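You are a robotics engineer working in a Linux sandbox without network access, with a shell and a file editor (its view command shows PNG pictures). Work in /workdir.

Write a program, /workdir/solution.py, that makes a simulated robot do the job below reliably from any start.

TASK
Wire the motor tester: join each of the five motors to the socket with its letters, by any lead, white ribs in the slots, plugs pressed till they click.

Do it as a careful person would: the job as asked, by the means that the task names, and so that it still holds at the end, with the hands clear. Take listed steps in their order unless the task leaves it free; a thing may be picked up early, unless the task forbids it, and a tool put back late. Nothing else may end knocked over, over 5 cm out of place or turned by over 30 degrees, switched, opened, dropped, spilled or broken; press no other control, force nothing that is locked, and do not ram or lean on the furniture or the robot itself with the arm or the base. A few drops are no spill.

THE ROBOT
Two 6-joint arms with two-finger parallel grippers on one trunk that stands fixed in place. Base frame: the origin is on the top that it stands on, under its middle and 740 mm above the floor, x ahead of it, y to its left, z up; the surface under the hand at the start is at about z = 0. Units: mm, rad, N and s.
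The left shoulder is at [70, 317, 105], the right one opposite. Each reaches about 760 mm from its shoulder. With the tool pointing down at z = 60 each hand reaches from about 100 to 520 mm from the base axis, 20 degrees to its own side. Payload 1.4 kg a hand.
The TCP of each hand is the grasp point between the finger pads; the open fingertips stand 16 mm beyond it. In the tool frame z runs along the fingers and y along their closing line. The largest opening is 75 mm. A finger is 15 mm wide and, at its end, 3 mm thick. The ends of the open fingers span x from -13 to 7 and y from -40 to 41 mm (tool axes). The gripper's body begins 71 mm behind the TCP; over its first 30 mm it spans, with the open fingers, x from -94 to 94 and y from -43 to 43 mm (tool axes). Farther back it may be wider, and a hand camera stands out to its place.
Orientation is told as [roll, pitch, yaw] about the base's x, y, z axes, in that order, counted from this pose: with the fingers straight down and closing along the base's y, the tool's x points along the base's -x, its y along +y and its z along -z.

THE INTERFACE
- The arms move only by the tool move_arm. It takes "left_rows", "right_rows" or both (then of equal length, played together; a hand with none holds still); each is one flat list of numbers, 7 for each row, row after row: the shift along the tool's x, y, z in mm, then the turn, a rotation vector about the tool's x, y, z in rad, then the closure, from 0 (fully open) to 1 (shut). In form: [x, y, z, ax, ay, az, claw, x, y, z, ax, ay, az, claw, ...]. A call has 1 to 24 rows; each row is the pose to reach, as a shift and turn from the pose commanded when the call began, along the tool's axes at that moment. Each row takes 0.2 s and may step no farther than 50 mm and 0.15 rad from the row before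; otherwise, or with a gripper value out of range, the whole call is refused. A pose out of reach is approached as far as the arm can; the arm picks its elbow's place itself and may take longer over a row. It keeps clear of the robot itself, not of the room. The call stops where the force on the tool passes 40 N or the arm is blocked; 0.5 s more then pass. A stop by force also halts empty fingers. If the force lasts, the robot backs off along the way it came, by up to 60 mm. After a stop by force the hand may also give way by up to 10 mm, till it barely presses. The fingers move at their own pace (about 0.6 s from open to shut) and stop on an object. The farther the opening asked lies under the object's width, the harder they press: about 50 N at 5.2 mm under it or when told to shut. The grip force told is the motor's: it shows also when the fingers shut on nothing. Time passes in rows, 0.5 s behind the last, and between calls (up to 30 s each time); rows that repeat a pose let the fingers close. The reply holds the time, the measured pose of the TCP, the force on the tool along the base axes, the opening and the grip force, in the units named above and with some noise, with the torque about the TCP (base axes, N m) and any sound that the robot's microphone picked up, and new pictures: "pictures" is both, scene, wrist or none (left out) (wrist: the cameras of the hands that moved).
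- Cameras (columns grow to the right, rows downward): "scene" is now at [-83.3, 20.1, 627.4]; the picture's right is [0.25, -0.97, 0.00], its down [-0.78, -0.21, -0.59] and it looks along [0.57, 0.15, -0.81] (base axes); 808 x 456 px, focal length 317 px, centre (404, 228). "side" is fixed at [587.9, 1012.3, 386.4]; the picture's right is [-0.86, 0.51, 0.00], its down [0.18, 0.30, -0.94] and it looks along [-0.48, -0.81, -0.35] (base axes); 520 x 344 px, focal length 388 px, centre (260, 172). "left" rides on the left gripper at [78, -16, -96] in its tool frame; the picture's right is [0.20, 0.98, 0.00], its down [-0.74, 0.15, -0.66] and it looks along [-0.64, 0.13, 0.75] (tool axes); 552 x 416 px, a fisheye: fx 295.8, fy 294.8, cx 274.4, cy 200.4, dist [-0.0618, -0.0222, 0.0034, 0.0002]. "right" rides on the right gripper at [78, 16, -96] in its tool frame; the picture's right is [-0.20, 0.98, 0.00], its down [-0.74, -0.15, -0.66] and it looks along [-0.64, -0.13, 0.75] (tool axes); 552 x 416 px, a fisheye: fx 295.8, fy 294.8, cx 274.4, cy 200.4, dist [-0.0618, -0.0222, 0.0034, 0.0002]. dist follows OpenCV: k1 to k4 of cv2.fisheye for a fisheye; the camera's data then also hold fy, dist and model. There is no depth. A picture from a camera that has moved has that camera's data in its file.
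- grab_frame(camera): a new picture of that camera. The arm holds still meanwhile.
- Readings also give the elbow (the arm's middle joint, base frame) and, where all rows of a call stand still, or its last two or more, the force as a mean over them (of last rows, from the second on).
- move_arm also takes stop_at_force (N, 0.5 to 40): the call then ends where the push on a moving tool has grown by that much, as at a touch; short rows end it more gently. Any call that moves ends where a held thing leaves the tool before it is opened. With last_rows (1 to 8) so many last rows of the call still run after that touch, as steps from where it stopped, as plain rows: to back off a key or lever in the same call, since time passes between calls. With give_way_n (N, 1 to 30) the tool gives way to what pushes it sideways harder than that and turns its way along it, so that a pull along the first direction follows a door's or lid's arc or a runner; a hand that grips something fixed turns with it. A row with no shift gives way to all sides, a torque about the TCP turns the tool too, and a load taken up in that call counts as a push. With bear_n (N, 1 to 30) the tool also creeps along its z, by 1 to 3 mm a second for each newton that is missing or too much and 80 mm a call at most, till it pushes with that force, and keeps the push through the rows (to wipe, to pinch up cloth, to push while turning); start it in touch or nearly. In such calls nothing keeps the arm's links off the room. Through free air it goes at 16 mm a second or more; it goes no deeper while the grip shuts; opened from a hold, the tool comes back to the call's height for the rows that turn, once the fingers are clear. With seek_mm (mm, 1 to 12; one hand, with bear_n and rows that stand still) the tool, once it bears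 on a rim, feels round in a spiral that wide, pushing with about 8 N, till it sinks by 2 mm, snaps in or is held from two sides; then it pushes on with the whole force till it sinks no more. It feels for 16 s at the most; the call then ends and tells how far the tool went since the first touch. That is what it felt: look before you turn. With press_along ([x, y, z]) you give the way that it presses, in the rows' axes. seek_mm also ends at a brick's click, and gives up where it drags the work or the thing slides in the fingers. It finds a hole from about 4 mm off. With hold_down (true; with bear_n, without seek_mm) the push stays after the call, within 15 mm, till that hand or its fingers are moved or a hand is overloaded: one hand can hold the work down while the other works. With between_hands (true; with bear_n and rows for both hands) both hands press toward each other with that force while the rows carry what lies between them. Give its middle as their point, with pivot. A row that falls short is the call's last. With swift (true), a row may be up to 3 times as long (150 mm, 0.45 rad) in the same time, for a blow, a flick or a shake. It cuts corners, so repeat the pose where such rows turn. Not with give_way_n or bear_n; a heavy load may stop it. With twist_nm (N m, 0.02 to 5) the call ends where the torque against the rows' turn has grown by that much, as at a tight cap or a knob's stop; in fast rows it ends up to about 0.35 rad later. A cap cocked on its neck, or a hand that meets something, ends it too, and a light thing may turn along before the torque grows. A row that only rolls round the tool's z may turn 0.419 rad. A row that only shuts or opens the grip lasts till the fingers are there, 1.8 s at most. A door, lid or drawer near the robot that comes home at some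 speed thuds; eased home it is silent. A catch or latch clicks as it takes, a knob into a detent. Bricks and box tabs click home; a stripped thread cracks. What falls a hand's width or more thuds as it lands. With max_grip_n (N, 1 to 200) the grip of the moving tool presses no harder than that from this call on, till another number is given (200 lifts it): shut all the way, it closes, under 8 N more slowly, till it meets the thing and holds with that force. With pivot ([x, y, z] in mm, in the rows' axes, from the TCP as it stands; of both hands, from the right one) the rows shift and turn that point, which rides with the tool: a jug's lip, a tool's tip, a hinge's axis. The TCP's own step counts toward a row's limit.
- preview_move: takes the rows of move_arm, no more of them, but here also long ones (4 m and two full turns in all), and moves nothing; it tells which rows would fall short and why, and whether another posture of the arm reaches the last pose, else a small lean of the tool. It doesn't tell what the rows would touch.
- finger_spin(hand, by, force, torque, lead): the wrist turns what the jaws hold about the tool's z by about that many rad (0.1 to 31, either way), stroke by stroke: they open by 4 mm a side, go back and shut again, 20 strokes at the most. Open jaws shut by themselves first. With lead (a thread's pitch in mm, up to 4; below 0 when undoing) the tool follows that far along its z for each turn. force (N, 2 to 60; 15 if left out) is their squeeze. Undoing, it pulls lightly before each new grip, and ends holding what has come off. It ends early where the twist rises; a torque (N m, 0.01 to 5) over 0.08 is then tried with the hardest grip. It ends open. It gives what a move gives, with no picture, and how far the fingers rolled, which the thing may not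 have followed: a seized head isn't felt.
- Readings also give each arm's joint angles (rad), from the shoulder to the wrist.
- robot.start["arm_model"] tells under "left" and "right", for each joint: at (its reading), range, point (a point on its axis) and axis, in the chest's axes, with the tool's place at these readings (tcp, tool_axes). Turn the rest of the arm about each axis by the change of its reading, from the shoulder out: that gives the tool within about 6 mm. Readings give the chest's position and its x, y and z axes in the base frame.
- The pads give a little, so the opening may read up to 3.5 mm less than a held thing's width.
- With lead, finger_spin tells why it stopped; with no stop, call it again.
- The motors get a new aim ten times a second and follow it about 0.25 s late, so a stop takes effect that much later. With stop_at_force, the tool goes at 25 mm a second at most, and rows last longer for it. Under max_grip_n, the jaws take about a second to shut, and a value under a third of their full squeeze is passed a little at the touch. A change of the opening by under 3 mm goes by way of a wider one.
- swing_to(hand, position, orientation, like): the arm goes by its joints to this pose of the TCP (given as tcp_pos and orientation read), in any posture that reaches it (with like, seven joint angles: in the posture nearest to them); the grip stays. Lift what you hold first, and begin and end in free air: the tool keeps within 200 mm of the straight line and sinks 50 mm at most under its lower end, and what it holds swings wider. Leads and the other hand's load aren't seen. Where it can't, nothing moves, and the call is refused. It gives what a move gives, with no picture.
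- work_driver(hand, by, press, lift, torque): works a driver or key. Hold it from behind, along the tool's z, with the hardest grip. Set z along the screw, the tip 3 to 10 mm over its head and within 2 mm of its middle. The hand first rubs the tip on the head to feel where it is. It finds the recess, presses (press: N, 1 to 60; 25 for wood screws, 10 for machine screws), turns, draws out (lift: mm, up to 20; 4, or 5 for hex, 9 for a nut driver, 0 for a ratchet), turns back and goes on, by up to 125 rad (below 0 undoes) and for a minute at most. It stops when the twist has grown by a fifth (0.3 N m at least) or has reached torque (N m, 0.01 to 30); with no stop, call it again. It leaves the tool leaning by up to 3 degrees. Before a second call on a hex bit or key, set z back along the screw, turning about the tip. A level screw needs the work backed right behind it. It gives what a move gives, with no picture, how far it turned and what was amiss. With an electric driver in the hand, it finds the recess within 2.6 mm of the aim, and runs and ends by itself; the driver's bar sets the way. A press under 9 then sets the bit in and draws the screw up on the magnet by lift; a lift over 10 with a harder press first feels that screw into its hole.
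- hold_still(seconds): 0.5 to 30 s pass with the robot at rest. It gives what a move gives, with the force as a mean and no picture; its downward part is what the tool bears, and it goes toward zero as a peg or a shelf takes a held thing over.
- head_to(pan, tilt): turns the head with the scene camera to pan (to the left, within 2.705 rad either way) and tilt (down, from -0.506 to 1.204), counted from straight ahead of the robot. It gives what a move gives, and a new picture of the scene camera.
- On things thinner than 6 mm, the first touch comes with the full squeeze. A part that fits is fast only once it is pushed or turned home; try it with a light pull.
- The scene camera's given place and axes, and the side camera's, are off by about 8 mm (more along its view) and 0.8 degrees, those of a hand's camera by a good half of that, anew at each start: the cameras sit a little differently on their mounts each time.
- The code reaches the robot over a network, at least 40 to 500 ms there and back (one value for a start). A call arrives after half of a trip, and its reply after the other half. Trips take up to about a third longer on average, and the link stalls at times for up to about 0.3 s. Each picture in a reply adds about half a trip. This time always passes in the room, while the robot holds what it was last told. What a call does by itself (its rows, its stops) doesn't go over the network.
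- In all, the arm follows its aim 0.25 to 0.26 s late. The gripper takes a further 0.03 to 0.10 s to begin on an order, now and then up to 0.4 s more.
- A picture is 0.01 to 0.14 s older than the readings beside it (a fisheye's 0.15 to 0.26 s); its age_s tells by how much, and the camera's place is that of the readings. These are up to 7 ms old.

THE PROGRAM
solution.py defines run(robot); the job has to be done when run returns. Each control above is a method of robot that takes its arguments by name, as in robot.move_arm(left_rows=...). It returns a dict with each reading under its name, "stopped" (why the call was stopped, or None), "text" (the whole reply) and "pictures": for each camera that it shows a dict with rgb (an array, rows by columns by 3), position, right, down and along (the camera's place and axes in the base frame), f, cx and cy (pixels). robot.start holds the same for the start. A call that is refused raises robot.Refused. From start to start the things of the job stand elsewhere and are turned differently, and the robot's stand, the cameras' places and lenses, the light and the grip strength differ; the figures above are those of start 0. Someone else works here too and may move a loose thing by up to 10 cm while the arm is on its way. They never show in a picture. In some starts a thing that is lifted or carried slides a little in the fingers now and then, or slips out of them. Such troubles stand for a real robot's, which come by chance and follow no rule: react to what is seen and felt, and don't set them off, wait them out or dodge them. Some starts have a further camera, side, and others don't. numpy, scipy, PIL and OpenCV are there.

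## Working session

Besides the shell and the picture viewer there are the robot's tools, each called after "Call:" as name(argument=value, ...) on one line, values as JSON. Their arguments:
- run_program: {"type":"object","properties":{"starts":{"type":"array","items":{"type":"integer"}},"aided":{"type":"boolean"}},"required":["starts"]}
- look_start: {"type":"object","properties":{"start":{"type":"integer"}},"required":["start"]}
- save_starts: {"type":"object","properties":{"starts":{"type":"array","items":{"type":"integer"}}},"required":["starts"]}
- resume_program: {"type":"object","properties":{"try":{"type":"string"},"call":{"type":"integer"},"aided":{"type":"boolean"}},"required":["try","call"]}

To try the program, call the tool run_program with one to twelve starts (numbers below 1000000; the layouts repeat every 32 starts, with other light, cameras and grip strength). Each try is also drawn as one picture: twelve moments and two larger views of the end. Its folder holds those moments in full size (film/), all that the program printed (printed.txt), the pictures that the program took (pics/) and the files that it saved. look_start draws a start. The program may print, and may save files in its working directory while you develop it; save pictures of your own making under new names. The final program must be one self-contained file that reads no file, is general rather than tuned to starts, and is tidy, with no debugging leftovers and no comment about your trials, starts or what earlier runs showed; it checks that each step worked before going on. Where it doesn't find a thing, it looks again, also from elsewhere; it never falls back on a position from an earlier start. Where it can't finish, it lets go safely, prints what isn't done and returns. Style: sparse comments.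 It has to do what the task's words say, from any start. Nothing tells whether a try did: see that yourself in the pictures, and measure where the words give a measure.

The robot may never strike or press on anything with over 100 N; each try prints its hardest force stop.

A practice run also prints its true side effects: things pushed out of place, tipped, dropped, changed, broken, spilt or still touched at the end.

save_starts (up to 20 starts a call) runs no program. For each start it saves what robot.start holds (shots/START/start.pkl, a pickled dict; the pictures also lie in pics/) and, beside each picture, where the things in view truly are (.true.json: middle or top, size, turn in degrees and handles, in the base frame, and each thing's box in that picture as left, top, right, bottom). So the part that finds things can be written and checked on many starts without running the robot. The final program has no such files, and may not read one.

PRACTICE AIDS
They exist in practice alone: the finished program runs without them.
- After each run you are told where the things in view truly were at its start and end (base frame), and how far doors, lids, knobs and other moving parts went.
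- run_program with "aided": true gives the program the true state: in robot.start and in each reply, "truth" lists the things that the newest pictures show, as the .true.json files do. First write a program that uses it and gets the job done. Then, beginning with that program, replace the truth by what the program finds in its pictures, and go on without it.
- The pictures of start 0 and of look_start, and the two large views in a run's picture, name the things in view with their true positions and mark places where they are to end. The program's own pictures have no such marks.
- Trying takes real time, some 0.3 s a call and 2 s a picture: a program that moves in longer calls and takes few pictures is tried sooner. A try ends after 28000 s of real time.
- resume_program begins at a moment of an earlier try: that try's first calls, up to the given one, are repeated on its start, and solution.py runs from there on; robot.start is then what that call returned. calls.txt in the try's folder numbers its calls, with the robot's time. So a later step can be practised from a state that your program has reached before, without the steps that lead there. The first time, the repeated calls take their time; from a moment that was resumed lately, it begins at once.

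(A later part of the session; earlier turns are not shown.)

View /workdir/v/a.png

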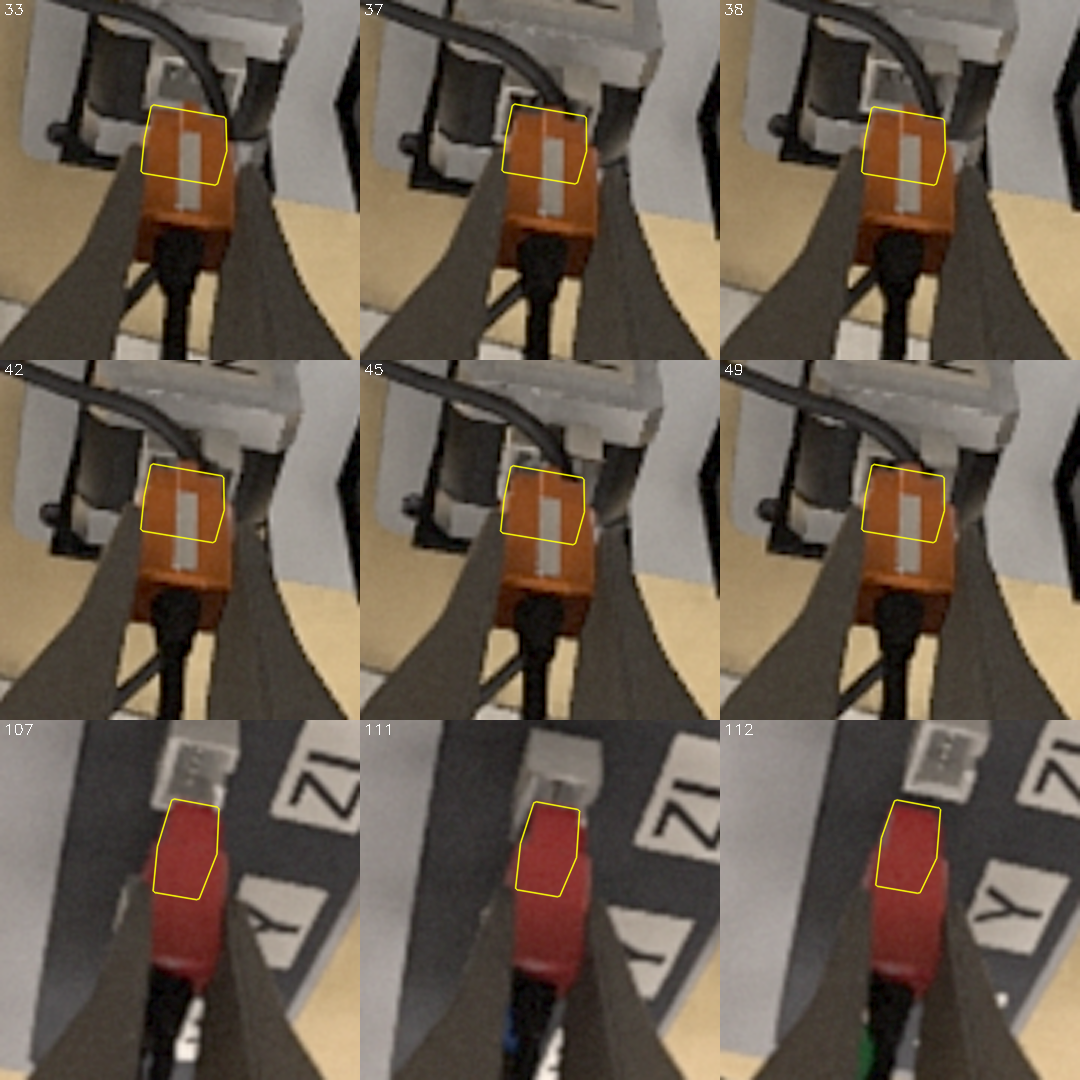

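```bash
cd /workdir && wc -l src/*.py && cat src/s6_job.py
```

```text
    46 src/arm0.py
    33 src/base0.py
   181 src/board.py
    38 src/dbg.py
    40 src/exp0.py
    52 src/geo.py
     2 src/k0.py
   117 src/s0_geo.py
    85 src/s1_vis.py
   147 src/s2_board.py
   284 src/s3_plug.py
   299 src/s4_arm.py
   215 src/s5_plan.py
   638 src/s6_job.py
   104 src/vis.py
    22 src/x0.py
    53 src/x1.py
    26 src/x2.py
    11 src/x3.py
    41 src/x4.py
  2434 total
# ---------------------------------------------------------------- the job
LIGHT_GRIP, FIRM_GRIP = 5, 40
CLEAR_HEIGHT = 195.0
ATTEMPTS = 14
SURVEY = [((-45, 80, 150), 180), ((-45, -100, 150), 160), ((-70, -260, 140), 130), ((-70, 260, 140), 215), ((-20, 0, 130), 180)]
SEARCH = [((-10, 270, 150), 270), ((-10, -270, 150), 90), ((-110, 300, 150), 200), ((-110, -300, 150), 140), ((-45, 0, 190), 180),
          ((90, 110, 190), 200), ((90, -110, 190), 160), ((-150, 200, 150), 270), ((-150, -200, 150), 90)]
THROWS = [(-85, 235, 0), (-85, 255, 70), (-70, 285, 25), (-120, 225, 35), (-30, 280, 0), (-100, 270, 50)]
SWEEPS = np.array([[0, 1.0, 0], [0, -1, 0], [0.9, 0, 0], [-0.9, 0, 0]])
LANDING = np.array([-25.0, 245, 8])
END_SOCKETS = {1: ('motor', 0), -1: ('motor', 4)}


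class Failed(Exception):
    """A step did not work; the plug has to be looked for again."""


class Awkward(Failed):
    """The loose plug can't be taken as it lies."""


class Wiring:
    def __init__(self, robot):
        self.robot, self.marks = robot, landmarks({})
        self.seated, self.sightings, self.bench = {}, {colour: [] for colour in HUES}, None
        self.laid, self.throws, self.hold, self.carried = [], dict.fromkeys(HUES, 0), None, None
        self.find_tester()
        self.plan = Planner(self.arm, self.seated)
        self.calibrate()

    # ---- seeing
    def find_tester(self):
        """Place the tester roughly by the head's camera; where the arm hides it, the arm goes aside first."""
        score, board = search_board(self.robot.start['pictures']['scene'], self.marks)
        arm = self.arm = Arm(self.robot, board)
        pan, tilt = self.robot.start['head pan, tilt']
        if score < 1.4:
            arm.travel(inv(board) @ pose(leaning([-1, -1], 0), (170, 560, 220)), 220)
        for turn in (0, 0.25, 0.5, -0.2):
            if score < (1.0 if turn else 1.4):
                picture = self.robot.head_to(pan=pan + turn, tilt=tilt)['pictures']['scene']
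                score, board = max((score, board), search_board(picture, self.marks), key=lambda b: b[0])
                dbg('board', score, board[:3, 3])
        if score < 0.35:
            raise Failed('the tester is not in sight')
        arm.calibration = Calibration(arm.chain, board, arm.calibration.mount)

    def visit(self, place, angle, **options):
        G = self.arm.eased(pose(leaning(heading(rad(angle)), 0), place))
        self.arm.travel(G, CLEAR_HEIGHT if self.seated else 145, look=True, **options)

    def calibrate(self):
        """Look over the tester and the leads; fit the camera's mount and the arm's errors, and read the letters."""
        arm, c, shots, fixes = self.arm, self.arm.calibration, [], []
        for place, angle in SURVEY:
            self.visit(place, angle, width=30)
            shots.append((arm.q, arm.picture))
        colours = [b for b in (bench_colour(p['rgb']) for _, p in shots) if b is not None]
        self.bench = np.median(colours, 0)
        X, share = fit_fingers(arm.picture, np.max([p['rgb'] for _, p in shots], 0), inv(c.mount), arm.width, self.bench)
        if share > 0.5:
            c.first_mount = c.mount = inv(X)
        dbg('fingers', share, c.mount[:3, 3], self.bench)
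        for k in [0, 1, 4, 2, 3] + list(range(5, 5 + len(SEARCH))):
            if k >= len(shots):
                self.visit(*SEARCH[(k - 1) % len(SEARCH)])
                shots.append((arm.q, arm.picture))
            q, picture = shots[k]
            reach, doubt = (30, (15, 0.07)) if len(fixes) < 2 else (12, (6, 0.03))
            fix = track_board(picture, inv(c.tool(q) @ c.mount), self.marks, reach, doubt)
            dbg('  cal', k, fix and fix[2], fix and untwist(inv(c.tool(q) @ c.mount) @ inv(fix[0])) * [1, 1, 1, 57, 57, 57])
            if fix and fix[2] >= 6:
                c.add(q, *fix[:2])
                fixes.append((picture, fix[0]))
            self.names = read_names(fixes) if k >= 3 and k != 4 and len(fixes) >= 3 else None
            if self.names:
                break
        else:
            raise Failed("the tester's letters can't be read")
        self.marks = landmarks(self.names)
        for q, picture in shots:
            self.note(View(picture, c.tool(q) @ c.mount, self.bench, finger_hulls(picture, inv(c.mount), arm.width)))

    def sockets_of(self, colour):
        return [s for s, c in self.seated.items() if c == colour]

    def anchor(self, colour):
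        return next((SOCKETS[s] for s in self.sockets_of(colour)), None)

    def note(self, view):
        """Remember where loose plugs show in this view, and forget the places that it shows empty."""
        eye = view.C[:3, 3]
        for colour, places in self.sightings.items():
            taken = view.pixels(np.array([seated_pose(s)[:3, 3] + 5 * UP for s in self.sockets_of(colour)]).reshape(-1, 3))
            if len(taken) == 2:
                places.clear()
                continue
            found = [p for p in view.patches(colour) if abs(p[0]) < 300 and abs(p[1]) < 440 and p[1] > self.arm.foot[1] - 490
                     and not (norm(taken - view.pixels(p), axis=1) < 14 * view.cam['f'] / norm(p - eye)).any()]
            kept = [o for o in places if all(norm(o - p) > 24 for p in found) and not (view.shows(o) and norm(o - eye) < 330)]
            places[:] = found + kept

    def view(self, held=False, touching=False):
        """The last picture, placed by the tester where that shows; with the tool's pose by the same reckoning."""
        arm, c = self.arm, self.arm.calibration
        C = arm.tool @ c.mount
        fix = track_board(arm.picture, inv(C), self.marks, 4, (1.5, 0.008)) or track_board(arm.picture, inv(C), self.marks, 9, (4, 0.02))
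        dbg('   fix', fix and fix[2], fix and untwist(inv(C) @ inv(fix[0])) * [1, 1, 1, 57, 57, 57], 'call', ncall())
        if fix and fix[2] >= 4 and not touching:
            c.add(arm.q, *fix[:2])
        self.seen_tool = inv(fix[0]) @ inv(c.mount) if fix else arm.tool
        if not touching:
            self.correction = arm.tool @ inv(self.seen_tool)
        view = View(arm.picture, arm.tool @ c.mount, self.bench, finger_hulls(arm.picture, inv(c.mount), arm.width))
        if not held:
            self.note(view)
        return view

    def see_hold(self, colour, guesses):
        """How the plug sits in the fingers in the last picture."""
        arm = self.arm
        if not 10 < arm.width < 17.5:
            raise Failed(f'the fingers stand {arm.width} mm apart')
        mount = arm.calibration.mount
        view = View(arm.picture, mount, self.bench, finger_hulls(arm.picture, inv(mount), arm.width, (-1,)))
        hold, match = fit_hold(view, colour, guesses)
        if match < 0.6:
            wider = fit_hold(view, colour, guesses[0].nearby((0, -7, 7), (0, -0.4, 0.4, 0.8)))
            hold, match = wider if wider[1] > match + 0.12 else (hold if match > 0.45 else guesses[0], match)
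        dbg('  held', hold.middle, round(deg(hold.swing)), hold.roll, round(match, 2), 'w', arm.width, arm.reply['left_finger_force'], truth(self, colour), true_hold(self, colour))
        snap(view, hold.pose, f'held {match:.2f}', self, colour)
        if match < 0.2:
            raise Failed('no plug shows between the fingers')
        self.hold, self.carried = hold, colour
        return hold

    def examine(self, colour, p):
        """(pose, views) of the loose plugs of this colour about p, from close by and from more sides till the rib shows."""
        arm, views, guesses = self.arm, [], []
        outward = np.sign(p[1]) if p[0] > -60 else np.sign(arm.foot[1] - p[1])
        towards = first = unit([-1, 0.3 * outward, 0]) if p[0] > -60 else unit(arm.foot - p * [1, 1, 0])
        if self.sockets_of(colour) and abs(p[1]) > 140:
            outward = -np.sign(p[1])
            towards = first = unit([-0.3, -outward, 0])
        for look in range(3):
            G = self.plan.lookout(p, towards)
            if G is None:
                break
            near = norm((G - arm.tool)[:2, 3]) < 60 and G[:3, 0] @ arm.tool[:3, 0] > 0.85 or not self.seated
            arm.travel(G, max(G[2, 3] + 30, 120) if near else CLEAR_HEIGHT, width=70, look=True)
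            self.sightings[colour] = [o for o in self.sightings[colour] if norm(o - p) > 30]
            before = list(self.sightings[colour])
            view = self.view()
            spots = [o for o in self.sightings[colour] if not any(o is b for b in before) and norm(o - p) < (45 if views else 130)]
            spots = sorted(spots, key=lambda o: norm(o - p))[:1 if views else 2]
            if not spots and not views:
                dbg('  nothing at', p, truth(self, colour))
                break
            views = [view] + views if spots else views
            found = [identify_plug(views, colour, guess_plug(view, colour, o) + guesses) for o in spots]
            for f in found:  # dbg
                P, m = f[0]  # dbg
                dbg('  plug', P[:3, 3], 'nose', P[:3, 2], 'rib', P[:3, 0], round(m, 2), [round(v.rib_evidence(colour, P), 2) for v in views], truth(self, colour)); snap(view, P, f'plug{look} {m:.2f}', self, colour)
            sure = [(f[0][0], views) for f in found if plain_to_see(views, colour, f)]
            if sure:
                return sure
            if found:
                P, match = found[0][0]
                p, guesses = P[:3, 3], distinct_axes(found[0])
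            if match < 0.3:
                break
            if look == 2 and match > 0.5:
                return [(P, views)]
            if match < 0.6:
                views, guesses = views[1:], []
            towards = rot([0, 0, -outward * rad((70, -70, 0)[look])]) @ first
            if views and abs(P[2, 0]) < 0.8 and all(unit(v.C[:3, 3] - p) @ P[:3, 0] < 0.3 for v in views):
                towards = unit(P[:3, 0] * [1, 1, 0])
        self.sightings[colour] = [o for o in self.sightings[colour] if norm(o - p) > 30]
        return []

    def find(self, colour, anchor):
        """Loose plugs of this colour: first where they were last seen, then anywhere."""
        centre = anchor if anchor is not None else np.mean(self.sightings[colour] or [np.zeros(3)], 0)
        for place in [None] + sorted(SEARCH, key=lambda s: norm((s[0] - centre)[:2])):
            if place:
                self.visit(*place, width=70)
                self.view()
            for _ in range(3):
                likely = [p for p in self.sightings[colour] if anchor is None or norm(p - anchor) < 380]
                found = likely and self.examine(colour, likely[0])
                if found:
                    return found
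        raise Failed(f'no loose {colour} plug is in sight')

    def rise(self, view, socket):
        """How far (mm) the plug in this socket stands above its seat, and how well it matches."""
        P, colour = seated_pose(socket), self.seated[socket]
        fits = [fit_plug([view], colour, lambda x: shifted(P, x + start * UP), np.zeros(3), lambda x: x * [2, 2, 0.05]) + (start,)
                for start in (0, 5)]
        x, match, start = max(fits, key=lambda f: f[1])
        dbg('  rise', socket, x + start * UP, round(match, 2), truth(self, colour)); snap(view, shifted(P, x + start * UP), f'seat {match:.2f}', self, colour)
        return x[2] + start, match

    # ---- handling
    def follow_plug(self, colour, P, afloat):
        """The pose, in the last picture, of the plug that was at P."""
        view = self.view()
        spots = [o for o in view.patches(colour) if norm(o - P[:3, 3]) < 30]

        def best(starts):
            return max((refit_plug([view], colour, S, (0.05, 0.05, 0.05, 10, 10, 14), 2.0, afloat=afloat) for S in starts),
                       key=lambda f: f[1])
        Q, match = best([P] + [slid(view, pose(P[:3, :3], o), P[2, 3]) for o in spots])
        if match < 0.8 and spots:
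            turned = [pose(P[:3, :3] @ rot(sign * 0.35 * e), spots[0]) for e in np.eye(3) for sign in (1, -1)]
            Q, match = max((Q, match + 0.03), best(slid(view, S, P[2, 3] - 2) for S in turned), key=lambda f: f[1])
        dbg('  near', Q[:3, 3], Q[:3, 2], Q[:3, 0], round(match, 2), 'gap', round(height_over_support(Q), 1), truth(self, colour))
        snap(view, Q, f'near {match:.2f}', self, colour)
        if match < 0.45:
            raise Failed('the plug is not where it was')
        return Q

    def pick(self, colour, P, views, grasp):
        """Take the plug lightly, looking again on the way down, for the hand may push its lead."""
        arm, gap = self.arm, height_over_support(P)
        afloat = gap if gap > 4 and len(views) > 1 else 0.0
        heights, planned = [36, 12], P
        for look in range(6):
            _, G, hold, skew = grasp
            same = self.plan.grasp_pose(P, hold.swing, hold.roll, skew)
            if same and norm(untwist(inv(planned) @ P) * np.repeat([1, 30], 3)) < 5:
                G, hold, _ = same
            else:
                planned, grasp = P, self.plan.grasp(P, hold.roll, SWINGS[SWINGS * hold.swing >= 0], arm.tool)
                if grasp is None or grasp.tool[:3, 0] @ arm.tool[:3, 0] < 0.7:
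                    raise Failed('the plug has moved to where it cannot be taken this way')
                _, G, hold, skew = grasp
            if not heights:
                break
            above = shifted(G, heights.pop(0) * way_out(G))
            if look == 0:
                arm.travel(above, max(above[2, 3] + 35, arm.tool[2, 3]), width=40, look=True)
            else:
                arm.go([above], step=10, width=32, look=True)
            Q = self.follow_plug(colour, P, afloat)
            if not heights and look < 3 and norm(apply(Q, [0, 0, -14]) - apply(P, [0, 0, -14])) > 4:
                heights = [8]
            P = Q
        self.sightings[colour].insert(0, P[:3, 3])
        low = shifted(G, -1.0 * UP)
        arm.go([low], step=5, width=32 if skew else 28, free=False)
        arm.settle(low, 1.8, free=False)
        dbg('  down', (arm.tool - G)[:3, 3], hold.middle, round(deg(hold.swing)), 'axis', G[:3, 2], arm.reply['left_contact_force'], truth(self, colour))
        dbg('  skew', round(deg(skew)))
        if norm((arm.tool - G)[:3, 3]) > 6:
            raise Failed('something is in the way of the hand')
        arm.grip(0, max_grip_n=LIGHT_GRIP)
        if arm.width > 17.5:
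            dbg('  stalled', arm.width)
            arm.go([shifted(arm.tool, 1.5 * UP)], free=False)
            arm.grip(0)
        if not 10 < arm.width < 17.5:
            raise Failed(f'the fingers closed to {arm.width} mm')
< truncated lines 287-369 >
...len(late) + [20, 10], look=True)

    def press(self, poses, forces):
        """Push the held plug through these poses; whether it clicked."""
        arm, clicks = self.arm, self.arm.clicks
        arm.go(poses, step=4, forces=np.outer(forces, -UP), rest=1)
        if arm.clicks == clicks:
            arm.go(poses[-1:], step=4, forces=[-21 * UP], rest=1)
        return arm.clicks > clicks

    def measure(self, colour, touching=False):
        """Find the tester and the held plug in the last picture. The plug's distance from the camera is kept as it was."""
        eye, hold = self.arm.calibration.mount[:3, 3], self.hold
        self.view(True, touching)
        seen = self.see_hold(colour, hold.nearby((0,), (0, -0.2, 0.2)) + hold.nearby((-4, 4)) + hold.tilted((0.25,)))
        self.hold = seen.at_range(eye, norm(hold.nose - eye))

    def nose_at(self, p, swings):
        """The tool pose that has the plug upright with its nose at p, as the last picture placed the tester."""
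        hold = self.hold
        swing = np.clip(hold.swing + rad(4) * (hold.roll % 2), min(swings), max(swings))
        R = SOCKET_AXES @ Hold(hold.middle, swing, hold.roll).pose[:3, :3].T
        return self.correction @ pose(R, p - R @ hold.nose)

    def feel_rim(self, colour, rim, swings):
        """Rest the nose on the socket's wall. That tells its distance from the camera, which pictures tell poorly."""
        arm = self.arm
        wall = rim + ([5.8, 0, 0] if self.hold.roll % 2 else [0, 8, 0])
        low = self.nose_at(wall - 6 * UP, swings)
        arm.go([shifted(low, 14 * UP), low], step=[10, 4], free=False, look=True)
        if (arm.tool - low)[2, 3] < 2:
            arm.sink(4, look=True)
        self.measure(colour, touching=True)
        eye = arm.calibration.mount[:3, 3]
        start, nose = apply(self.seen_tool, [eye, self.hold.nose])
        excess = (rim[2] - 0.6 - nose[2]) / unit(nose - start)[2]
        self.hold = self.hold.at_range(eye, norm(self.hold.nose - eye) + np.clip(excess, -8, 8))
        dbg('  felt', round(excess, 1), 'lag', (arm.tool - low)[:3, 3], 'nose', apply(self.seen_tool, self.hold.nose) - wall, 'mid', apply(self.seen_tool, self.hold.middle) - rim, truth(self, colour))

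    def centre(self, colour, rim, swings, sweep):
        """Bring the nose just over the socket; gives its height. A sweep across the rim pushes off a lead that lies there."""
        arm, lag = self.arm, None
        if sweep is not None:
            start, end = (self.nose_at(rim + d * sweep + 1.5 * UP, swings) for d in (-23, 14))
            arm.go([shifted(arm.tool, 10 * UP), shifted(start, 10 * UP), start], step=[10, 12, 5])
            arm.settle(start, 1.0)
            arm.go([end], step=6, free=False)
        for _ in range(4):
            if sweep is None:
                lag = arm.creep(self.nose_at(rim + 3 * UP, swings), lag)
            else:
                arm.go([self.nose_at(rim + 2 * UP, swings)], step=5, look=True)
            self.measure(colour)
            miss = apply(self.seen_tool, self.hold.nose) - rim
            dbg('  miss', miss, sweep)
            if norm(miss[:2]) < 1.2 and miss[2] > (0.5 if sweep is None else -3):
                break
        return miss[2]

    def press_in(self, colour, socket, swings, presses):
        """Centre the held plug over the socket, let it in gently, and press; whether it clicked."""
        arm, sweeps, sweep = self.arm, list(SWEEPS), None
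        rim = SOCKETS[socket] + [0, (0, 1.6, 0, -1.6)[self.hold.roll], 0]  # from its narrow side the rounded nose looks short
        arm.grip(0, max_grip_n=FIRM_GRIP)
        self.correction = np.eye(4)
        hover = self.nose_at(rim + 16 * UP, swings)
        if self.sockets_of(colour):
            arm.travel(hover, CLEAR_HEIGHT, look=True)
        else:
            self.trail(colour, hover)
        while presses:
            self.measure(colour)
            if not fits(self.hold.swing, swings, 12):
                break
            self.feel_rim(colour, rim, swings)
            arm.sink(self.centre(colour, rim, swings, sweep) + 7, rest=1)
            depth = rim[2] - apply(inv(self.correction) @ arm.tool, self.hold.nose)[2]
            dbg('  light', round(depth, 1), arm.reply['left_contact_force'])
            if depth > 2.0 and self.press([self.nose_at(rim - d * UP, swings) for d in (7, 10)], [8, 15]):
                dbg('  pressed', True, apply(inv(self.correction) @ arm.tool, self.hold.nose) - rim, arm.reply['left_contact_force'], truth(self, colour))
                self.seated[socket] = colour
                self.release(socket)
                return True
            dbg('  pressed', False, apply(inv(self.correction) @ arm.tool, self.hold.nose) - rim, arm.reply['left_contact_force'], truth(self, colour))
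            arm.go([arm.tool, self.nose_at(rim + 4 * UP, swings), self.nose_at(rim + 16 * UP, swings)], step=8, look=True)
            sweep = sweeps.pop(0) if depth <= 2.0 and sweeps else None
            presses -= sweep is None
        return False

    def release(self, socket):
        self.arm.go([self.arm.tool], forces=[-3 * UP], step=8)
        self.arm.pops += self.rise(self.let_go(), socket)[1] < 0.25

    def take_hold(self, socket, swing):
        """Grip the plug that stands in this socket; the fingers come in from behind, under the arch of its lead."""
        arm, hold = self.arm, Hold.by_tail(swing, 0)
        G = seated_pose(socket) @ inv(hold.pose)
        arm.travel(arm.eased(shifted(G, [12, 0, 26])), CLEAR_HEIGHT, width=34, look=True)
        if self.rise(self.view(), socket)[1] < 0.25:
            del self.seated[socket]
            raise Failed('the plug is no longer in its socket')
        G = self.correction @ G
        arm.go([shifted(G, 18 * UP), G], step=8, width=28)
        arm.settle(G, 1.5)
        hold = Hold(apply(inv(arm.tool) @ self.correction, seated_pose(socket)[:3, 3]), swing, 0)
        arm.grip(0, max_grip_n=FIRM_GRIP)
        if not 13.5 < arm.width < 17.5:
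            raise Failed(f'the fingers closed to {arm.width} mm')
        return hold

    def pull(self, socket, swings=()):
        """Draw the plug out of this socket, held with one of these swings if that can be."""
        arm, colour, here = self.arm, self.seated[socket], self.plan.swings(socket, 0)
        if not here:
            raise Failed('the socket is out of reach')
        hold = self.take_hold(socket, middle_swing([s for s in here if swings and fits(s, swings)] or here))
        G, pops = arm.tool, arm.pops
        del self.seated[socket]
        self.hold, self.carried = hold, colour
        try:
            arm.go([shifted(G, 3 * UP), shifted(G, 14 * UP), shifted(G, 35 * UP)], step=[6, 6, 12], forces=[12 * UP, 6 * UP, 0 * UP], look=True)
        finally:
            if arm.pops == pops and arm.width < 10:
                self.seated[socket] = colour
            arm.pops = max(pops, arm.pops - 1)
        eye = arm.calibration.mount[:3, 3]
        self.hold = self.see_hold(colour, hold.nearby()).at_range(eye, norm(hold.nose - eye))

    def move(self, socket, target):
        colour, swings = self.seated[socket], self.plan.swings(target, 0)
        if not swings:
            raise Failed('the socket is out of reach')
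        self.pull(socket, swings)
        if not self.press_in(colour, target, swings, 4):
            raise Failed('the plug does not click')

    def press_home(self, socket):
        """Press a seated plug down again; whether it had come loose."""
        self.take_hold(socket, middle_swing(self.plan.swings(socket, 0) or [0]))
        clicks = self.arm.clicks
        self.arm.go([shifted(self.arm.tool, -3 * UP)], step=3, forces=[-16 * UP], rest=2)
        self.release(socket)
        return self.arm.clicks > clicks

    def twisted(self, colour, P, side):
        """Whether, with this plug in the end socket on that side, the lead's other plug would hang over the tester."""
        others = [o - P[:3, 3] for o in self.sightings[colour] if 25 < norm(o - P[:3, 3]) < 150]
        return bool(others) and min(others, key=norm) @ P[:3, 1] * side < 0

    def plug_in(self, colour, socket):
        """Seat a loose plug of this colour in the socket."""
        anchor = self.anchor(colour)
        found, side = self.find(colour, anchor), np.sign(SOCKETS[socket][1]) * (anchor is None)
        if all(self.twisted(colour, P, side) for P, _ in found):
            P = found[0][0]
            found += self.examine(colour, min((o for o in self.sightings[colour] if norm(o - P[:3, 3]) > 25), key=lambda o: norm(o - P[:3, 3])))
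        options = [(self.plan.choose(P, socket), P, views) for P, views in found]
        options = [(grasp.cost + 1.5 * self.twisted(colour, P, side), grasp, P, views) for grasp, P, views in options if grasp]
        if not options:
            raise Awkward('the plug is out of reach')
        cost, grasp, P, views = min(options, key=lambda o: o[0])
        dbg('  grasp', round(cost, 2), round(deg(grasp.hold.swing)), grasp.hold.roll, cost < 5)
        if anchor is not None and cost > 2.8 + 0.4 * self.throws[colour]:
            raise Awkward('the plug lies badly')
        self.plan.tried.append(grasp.tool)
        self.pick(colour, P, views, grasp)
        self.plan.tried.pop()
        wall, pressed = np.sign((SOCKETS[socket] if anchor is None else anchor)[1]) or 1, False
        for flip in (0, 2, 2) if self.hold.roll % 2 else (0, 0):  # a rib under a finger may be on the other side
            self.hold = Hold(self.hold.middle, self.hold.swing, (self.hold.roll + flip) % 4)
            swings = self.plan.swings(socket, self.hold.roll)
            if swings and self.stand_up(colour, swings, wall):
                if self.press_in(colour, socket, swings, 2):
                    return
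                pressed = True
            elif not pressed:
                raise Failed('the plug is held the wrong way')
        raise Failed('the plug does not click')

    def recover(self):
        """Put down what is in the hand, and get clear."""
        try:
            if self.hold and 10 < self.arm.width < 17.5:
                return self.lay_down()
        except (Failed, Blocked):
            pass
        try:
            self.let_go()
        except Blocked:
            pass

    def review(self):
        """Look at all plugs that are in, and find those that were heard to come loose: they are out, or need pressing."""
        arm, seen = self.arm, {}
        loose, arm.pops = arm.pops, 0
        for y in (100, 0, -100):
            self.visit((-20, y, 185), 180, width=70)
            view = self.view()
            for socket in self.seated:
                if abs(SOCKETS[socket][1] - y) < 80:
                    seen[socket] = max(seen.get(socket, (0, 0)), self.rise(view, socket), key=lambda f: f[1])
        for socket in sorted(seen, key=lambda s: (seen[s][1] > 0.25, -seen[s][0])):
            if seen[socket][1] < 0.25:
                del self.seated[socket]
                loose -= 1
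            elif loose > 0:
                loose -= self.press_home(socket)

    def join(self, colour, motor, box, side):
        """Take the next step toward joining the motor to the box.

        The first plug waits in the motor at the end of the row, for only there does the second come to lie in the open.
        """
        held = self.sockets_of(colour)
        if any(self.seated.get(s, colour) != colour for s in (motor, box)):
            raise Failed('another lead is in the way')
        end = motor if motor in END_SOCKETS.values() else END_SOCKETS[side]
        if len(held) == 2:
            self.move(*(s for s in held if s not in (motor, box)), *(s for s in (motor, box) if s not in held))
        elif held and self.setbacks < 2:
            self.plug_in(colour, motor if box in held else box)
            if held == [motor]:
                self.press_home(motor)
        elif self.seated.get(end, colour) != colour:
            self.pull(end)
            self.lay_down()
            return
        elif held:
            self.setbacks = 0
            self.move(held[0], end)
        else:
            self.plug_in(colour, end)
        self.setbacks = 0

    def assign(self):
        """(colour, motor, box, side) for each motor: the inner ones first, with the leads that lie where room is needed."""
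        for place in sorted(SEARCH, key=lambda s: s[0][0]):
            if all(self.sightings.values()):
                break
            self.visit(*place)
            self.view()
        places = {colour: np.array(seen[:2] or [np.zeros(3)]) for colour, seen in self.sightings.items()}
        dbg({c: np.round(s).tolist() for c, s in self.sightings.items()}, 'foot', self.arm.foot)
        pairs = [[s for s in SOCKETS if self.names[s] == name] for name in NAMES]
        jobs = []
        for motor, box in sorted(pairs, key=lambda p: (p[0] in END_SOCKETS.values(), abs(SOCKETS[p[1]][1]), SOCKETS[p[1]][1])):
            side = int(np.sign(SOCKETS[motor if motor in END_SOCKETS.values() else box][1])) or 1
            colour = min(places, key=lambda c: norm(places[c] - LANDING * [1, side, 1], axis=1).min())
            del places[colour]
            jobs.append((colour, motor, box, side))
        return jobs

    def wire(self):
        """Join all motors; gives the letters of those that are not joined."""
        jobs, self.setbacks, reviewed = self.assign(), 0, False
        failures = {job: 0 for job in jobs}
        while True:
            left = [job for job in jobs if set(self.sockets_of(job[0])) != set(job[1:3])]
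            job = next((job for job in left if failures[job] < ATTEMPTS), None)
            dbg('==', job, self.sockets_of(job and job[0]), 't', self.arm.reply['clock'], 'call', ncall())
            if not job and reviewed and not self.arm.pops or sum(failures.values()) > 4 * ATTEMPTS:
                return [self.names[job[1]] for job in left]
            try:
                reviewed = not job or self.arm.pops > 0
                if reviewed:
                    self.review()
                else:
                    self.join(*job)
            except (Failed, Blocked) as trouble:
                job = job or jobs[-1]
                # print(f'{self.names[job[1]]}, {job[0]} lead: {trouble}')  # restore
                dbg('  !!', trouble)
                failures[job] += 1
                self.setbacks += 1 + isinstance(trouble, Awkward)
                if not isinstance(trouble, Awkward):
                    self.recover()

    def park(self):
        self.arm.travel(self.arm.eased(pose(leaning([-1, -1], 0), (-40, 290, 240))), 240)


def run(robot):
    try:
        job = Wiring(robot)
    except (Failed, Blocked) as trouble:
        return print('Nothing is wired:', trouble)
    try:  # dbg
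        print('open', job.wire())
        job.park()
    except TimeUp: pass  # dbg
    except Exception: import traceback; dbg(traceback.format_exc()); print('CRASH')  # dbg
    finish(job)  # dbg
```

```bash
cd /workdir && cat src/s5_plan.py
```

```text
# ---------------------------------------------------------------- planning
SOCKET_AXES = axes(np.array([-1.0, 0, 0]), -UP)
WALLS = {side: (np.array([63, side * 161.3, 46]), np.array([0, -side, 0.0])) for side in (1, -1)}
LEDGE = 9.5
FINGERTIP = np.array([6.5, 0, 16])
LEAD_REACH = 270.0
SWINGS = rad(np.arange(-110, 101, 5))
Grasp = namedtuple('Grasp', 'cost tool hold skew')


def fingertips(width):
    """Points on the fingers' last 18 mm."""
    return np.array([[x, side * (width / 2 + y), z] for side in (-1, 1)
                     for z, back, thick in ((16, -4.6, 2.8), (7, -13, 4.4), (-2, -21, 5.9))
                     for x in np.linspace(6.5, back, 3) for y in (0, thick)])


def hand(width):
    """Points on the rest of the hand and its camera."""
    heel = [(-30, -10, 9), (-36, -17, 11), (-43, -25, 14), (-50, -30, 16), (-56, -35, 18), (-66, -39, 20), (-75, -43, 21), (-94, -49, 24)]
    front = [(x, z, thick) for x in (6.5, -15) for z, thick in ((-11, 9), (-21, 13), (-33, 17), (-49, 24))]
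    fingers = [[x, side * (width / 2 + y), z] for side in (-1, 1) for x, z, thick in heel + front for y in (0, thick / 2, thick)]
    palm = [[x, y, -71] for x in np.linspace(-94, 8, 8) for y in np.linspace(-43, 43, 7)]
    body = [[x, y, z] for x in (-94, -43, 8) for y in (-43, 0, 43) for z in (-90, -115, -150, -190)]
    camera = [[x, y, z] for x in (40, 72, 96) for y in (-29, -5) for z in (-94, -120)]
    return np.array(fingers + palm + body + camera, float)


def seated_pose(socket, depth=10.0):
    return pose(SOCKET_AXES, SOCKETS[socket] + (16 - depth) * UP)


class Planner:
    def __init__(self, arm, seated):
        self.arm, self.seated, self.tried = arm, seated, []

    def clearance(self, P, more=()):
        """Least distance of these points from the tester, the seated plugs, the arm's foot and the mast."""
        plugs = [[SOCKETS[s] - (6.3, 8, 0), SOCKETS[s] + (6.3, 8, 22)] for s in self.seated]
        plugs += [[SOCKETS[s] - (8, 8, -22), SOCKETS[s] + (8, 8, 38)] for s in self.seated]
        solids = np.array([*SOLIDS, *plugs, *more])
        d = np.maximum(solids[:, 0] - P[:, None], P[:, None] - solids[:, 1])
        gaps = [(norm(np.maximum(d, 0), axis=-1) + np.minimum(d.max(-1), 0)).min(), P[:, 2].min()]
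        mast = self.arm.calibration.base[:3, 3]
        for centre, radius, top in ((self.arm.foot, 45, 130), (mast, 54, 55), (mast, 34, 600)):
            gaps.append(np.maximum(norm(P[:, :2] - centre[:2], axis=1) - radius, P[:, 2] - top).min())
        return min(gaps)

    def crowding(self, G, width):
        """0 where the hand has ample room, over 1 where it would touch something."""
        P = apply(G, hand(width))
        sign = np.minimum(P[:, 0] - 140 - 0.55 * P[:, 2], 310 - np.abs(P[:, 1])).max()
        return max(0, 1.1 - self.clearance(P) / 12) + np.clip(sign / 60, 0, 0.5)

    def tangle(self, G):
        """0..1: how deep the hand reaches in among the leads that are plugged in."""
        P, depth = apply(G, hand(16)), 0.0
        for colour in set(self.seated.values()):
            ends = [SOCKETS[s][:2] for s, c in self.seated.items() if c == colour]
            gap = norm(P[:, None, :2] - np.linspace(ends[0], ends[-1], 8), axis=-1).min(1)
            depth = max(depth, (np.clip((45 - gap) / 30, 0, 1) * np.clip((185 - P[:, 2]) / 60, 0, 1)).max())
        return depth

    def swings(self, socket, roll):
        """The swings at which a plug held with this roll can be pressed into the socket."""
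        good = []
        for swing in rad(np.arange(-24, 25, 4)):
            hold = Hold.by_tail(swing, roll, 8)
            poses = [seated_pose(socket, d) @ inv(hold.pose) for d in (-15, 10, 28)]
            if all(self.arm.reaches(G) for G in poses) and self.crowding(poses[1], 24) < 0.8:
                good.append(swing)
        return good

    def pivot(self, hold, goal, side):
        """Tool poses that turn the plug against the end motor's side, and the hold to expect; None if there are none.

        The tool rises with the nose on the wall till the fingertips touch that too, and leans over till the swing is right.
        """
        point, inward = WALLS[side]

        def touching(lean):
            R = leaning(inward, lean)
            return pose(R, point + 5 * np.tan(min(lean, 0)) * inward - R @ FINGERTIP)

        def needed_lean(swing):
            x, _, z = hold.swung(swing).tamped().tip - FINGERTIP
            return np.arctan2(-x, z)
        goal = next((s for s in goal + rad(np.arange(0, 40, 2)) if self.arm.reaches(touching(needed_lean(s)), 0.05)), None)
        if goal is None or goal > hold.swing:
            return None
        last = needed_lean(goal)
        first = min(np.clip(rad(56) - hold.swing, rad(-16), rad(10)), last)
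        stop = touching(first)
        reach = max(0, (apply(stop, hold.tip) - point) @ inward)
        rise = min(2 + reach * np.tan(np.clip(hold.swing + first - rad(8), 0, 1.4)), apply(stop, hold.tip)[2] - 17, 30)
        arc = [shifted(stop, (u - 1) * rise * UP + (u ** 2.2 - 1) * reach * inward) for u in (0, 0.35, 0.7, 1)]
        return arc, [touching(lean) for lean in np.linspace(first, last, int((last - first) / 0.2) + 2)[1:]], hold.swung(goal).tamped()

    def grasp_pose(self, P, swing, roll, skew):
        """(tool pose, hold, cost) for a plug with the pose P, or None. The fingers turn the plug by the skew as they shut."""
        closing = P[:3, :3] @ rot([0, 0, -roll * np.pi / 2])[:, 1]
        turn = min(rad([0, 4, -4, 8, -8]), key=lambda t: max(0.15, abs((rot(P[:3, 2] * t) @ closing)[2])) + 0.2 * abs(t))
        G = P @ pose(rot([0, 0, turn])) @ inv(Hold.by_tail(swing, roll).pose)
        if -G[2, 2] < np.cos(rad(45)):
            return None
        middle, G = apply(inv(G), P[:3, 3]), pose(rot(skew * UP) @ G[:3, :3], G[:3, 3])
        tips = apply(G, np.r_[fingertips(24), fingertips(16)])
        for lift in np.arange(max(0, 0.2 - tips[:, 2].min()), 9, 0.5):
            if self.clearance(tips - lift * G[:3, 2]) > 0.1:
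                return shifted(G, -lift * G[:3, 2]), Hold(middle + [0, 0, lift], swing, roll), max(0, lift - 4) / 3
        return None

    def grasp(self, P, roll, swings, turned_from=None):
        """The best way to take the plug with one of these swings, or None. At a small swing the palm would push on its lead."""
        found, best = [], None
        for swing, skew in itertools.product(swings, rad([0, 10, -10, 20, -20] if self.seated else [0])):
            option = self.grasp_pose(P, swing, roll, skew)
            if option:
                G, hold, cost = option
                steep = max(0, np.arccos(-G[2, 2]) - rad(20))
                awkward = min(2 * max(0, rad(65) - abs(swing)), 1.2) + 0.8 * max(0, abs(swing) - rad(65))
                failed = sum(np.exp(-norm(untwist(inv(F) @ G) / np.repeat([25, 0.3], 3))) for F in self.tried)
                cost += awkward + 1.5 * steep + 0.4 * (roll % 2) + 6 * skew ** 2 + failed
                turn = 0 if turned_from is None else norm(rotvec(turned_from[:3, :3].T @ G[:3, :3]))
                found.append(Grasp(cost + 1.5 * turn, G, hold, skew))
        for option in sorted(found, key=lambda g: g.cost):
            if best and option.cost > best.cost:
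                break
            G = option.tool
            crowding = self.crowding(G, 26)
            cost = option.cost + crowding + 3 * max(0, crowding - 0.7) + self.tangle(G)
            if crowding < 1 and not (best and cost > best.cost):
                slack = min(self.arm.slack(G) - 0.03, self.arm.slack(shifted(G, 30 * way_out(G))))
                cost += 10 * max(0, 0.06 - slack)
                if slack > 0 and not (best and cost > best.cost):
                    best = option._replace(cost=cost)
        return best

    def choose(self, P, socket):
        """The best grasp, or None. One from which the plug can't be plugged in costs 5 more."""
        options = []
        for roll in range(4):
            upright = self.swings(socket, roll)
            least = min(upright, default=np.inf)
            for swings, extra in ((SWINGS[SWINGS > least], 0.1 * max(0, 5 - len(upright))), (SWINGS[SWINGS <= least], 5)):
                grasp = self.grasp(P, roll, swings)
                options += [grasp._replace(cost=grasp.cost + extra)] if grasp else []
        return min(options, key=lambda g: g.cost, default=None)

    def lookout(self, p, towards):
        """A tool pose from which the camera sees the point p aslant, from the side `towards` as nearly as may be."""
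        mount, points = self.arm.calibration.mount, np.r_[fingertips(70), hand(70)]

        def plain_cost(G):
            sight, (x, y, z) = apply(G, mount[:3, 3]) - p, apply(inv(G @ mount), p)
            aside, high = abs(np.arctan2(x, z)), -np.arctan2(y, z)
            off = 0.1 * aside + max(0, aside - 0.5) + max(0, high - 0.48) + max(0, 0.05 + min(aside, 0.2) - high)
            return norm(sight) / 80 + 5 * off - 3 * unit(sight) @ towards
        poses = [pose(leaning(h, 0), p + height * UP + back * h + side * np.cross(UP, h))
                 for h in map(heading, rad(np.arange(0, 360, 15))) for side in (0, -70, 70)
                 for height, back in ((70, 40), (100, 50), (70, 0), (100, 10), (100, -20), (130, -20))]
        least, best = np.inf, None
        for G in sorted(poses, key=plain_cost):
            if plain_cost(G) > least:
                break
            G = self.arm.eased(G)
            if self.arm.reaches(G, 0.02) and self.clearance(apply(G, points)) > 20:
                line = p + np.linspace(0.08, 0.6, 14)[:, None] * (apply(G, mount[:3, 3]) - p)
                cost = plain_cost(G) + max(0, 2 - self.clearance(line) / 3) + 2 * self.tangle(G) + 2 * self.crowding(G, 70)
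                if cost < least:
                    least, best = cost, G
        return best

    def resting_place(self, hold, anchor, avoid):
        """A tool pose that lays the held plug down across the line to the arm's foot, where it can be taken from either side."""
        here, side, options = self.arm.tool, np.sign(hold.swing) or 1, []
        lean = side * np.clip(np.pi / 2 - abs(hold.swing), rad(-20), rad(22))
        for x in range(-160, 101, 20):
            for y in range(-320, 321, 20):
                p = np.array([x, y, 0.0])
                span = 200 if anchor is None else norm((p - anchor)[:2])
                if span > LEAD_REACH or abs(y) < 205 and x > -140 and abs(x) > 10:
                    continue
                inward = np.arctan2(*(self.arm.foot - p)[1::-1])
                for turn in rad([-103, 103]):
                    h = heading(inward + turn)
                    natural = here[:3, 0] * side if anchor is None else unit((p - anchor) * [1, 1, 0])
                    near = min([norm((p - o)[:2]) for o in avoid] + [60])
                    cost = (norm((p - here[:3, 3])[:2]) / 200 - side * h @ natural + max(0, 190 - span) / 60
                            + (60 - near) / 15 + 0.7 * (abs(y) < 205) + 1.0 * (abs(y) < 205 and x > -140))
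                    options.append((cost, p, h))
        for _, p, h in sorted(options, key=lambda o: o[0])[:150]:
            R = leaning(h, lean)
            G = pose(R, p - R @ hold.middle)
            P = apply(G, np.r_[fingertips(24), apply(hold.pose, np.concatenate(PLUG))])
            G = shifted(G, UP * (0.5 - (P[:, 2] - support(P)).min()))
            if G[2, 3] < 55 and self.arm.reaches(G) and self.crowding(G, 26) < 0.3:
                return G
        return None


def way_out(G):
    """The steepest way up from a grasp along which neither finger meets the plug."""
    return unit(UP - G[2, 1] * G[:3, 1])


def fits(swing, swings, degrees=5):
    return min(abs(swing - s) for s in swings) < rad(degrees)


def middle_swing(swings):
    """The swing nearest to straight that leaves some room to both sides."""
    low, high = min(swings) + rad(6), max(swings) - rad(6)
    return np.clip(rad(2), low, high) if low < high else (low + high) / 2
```

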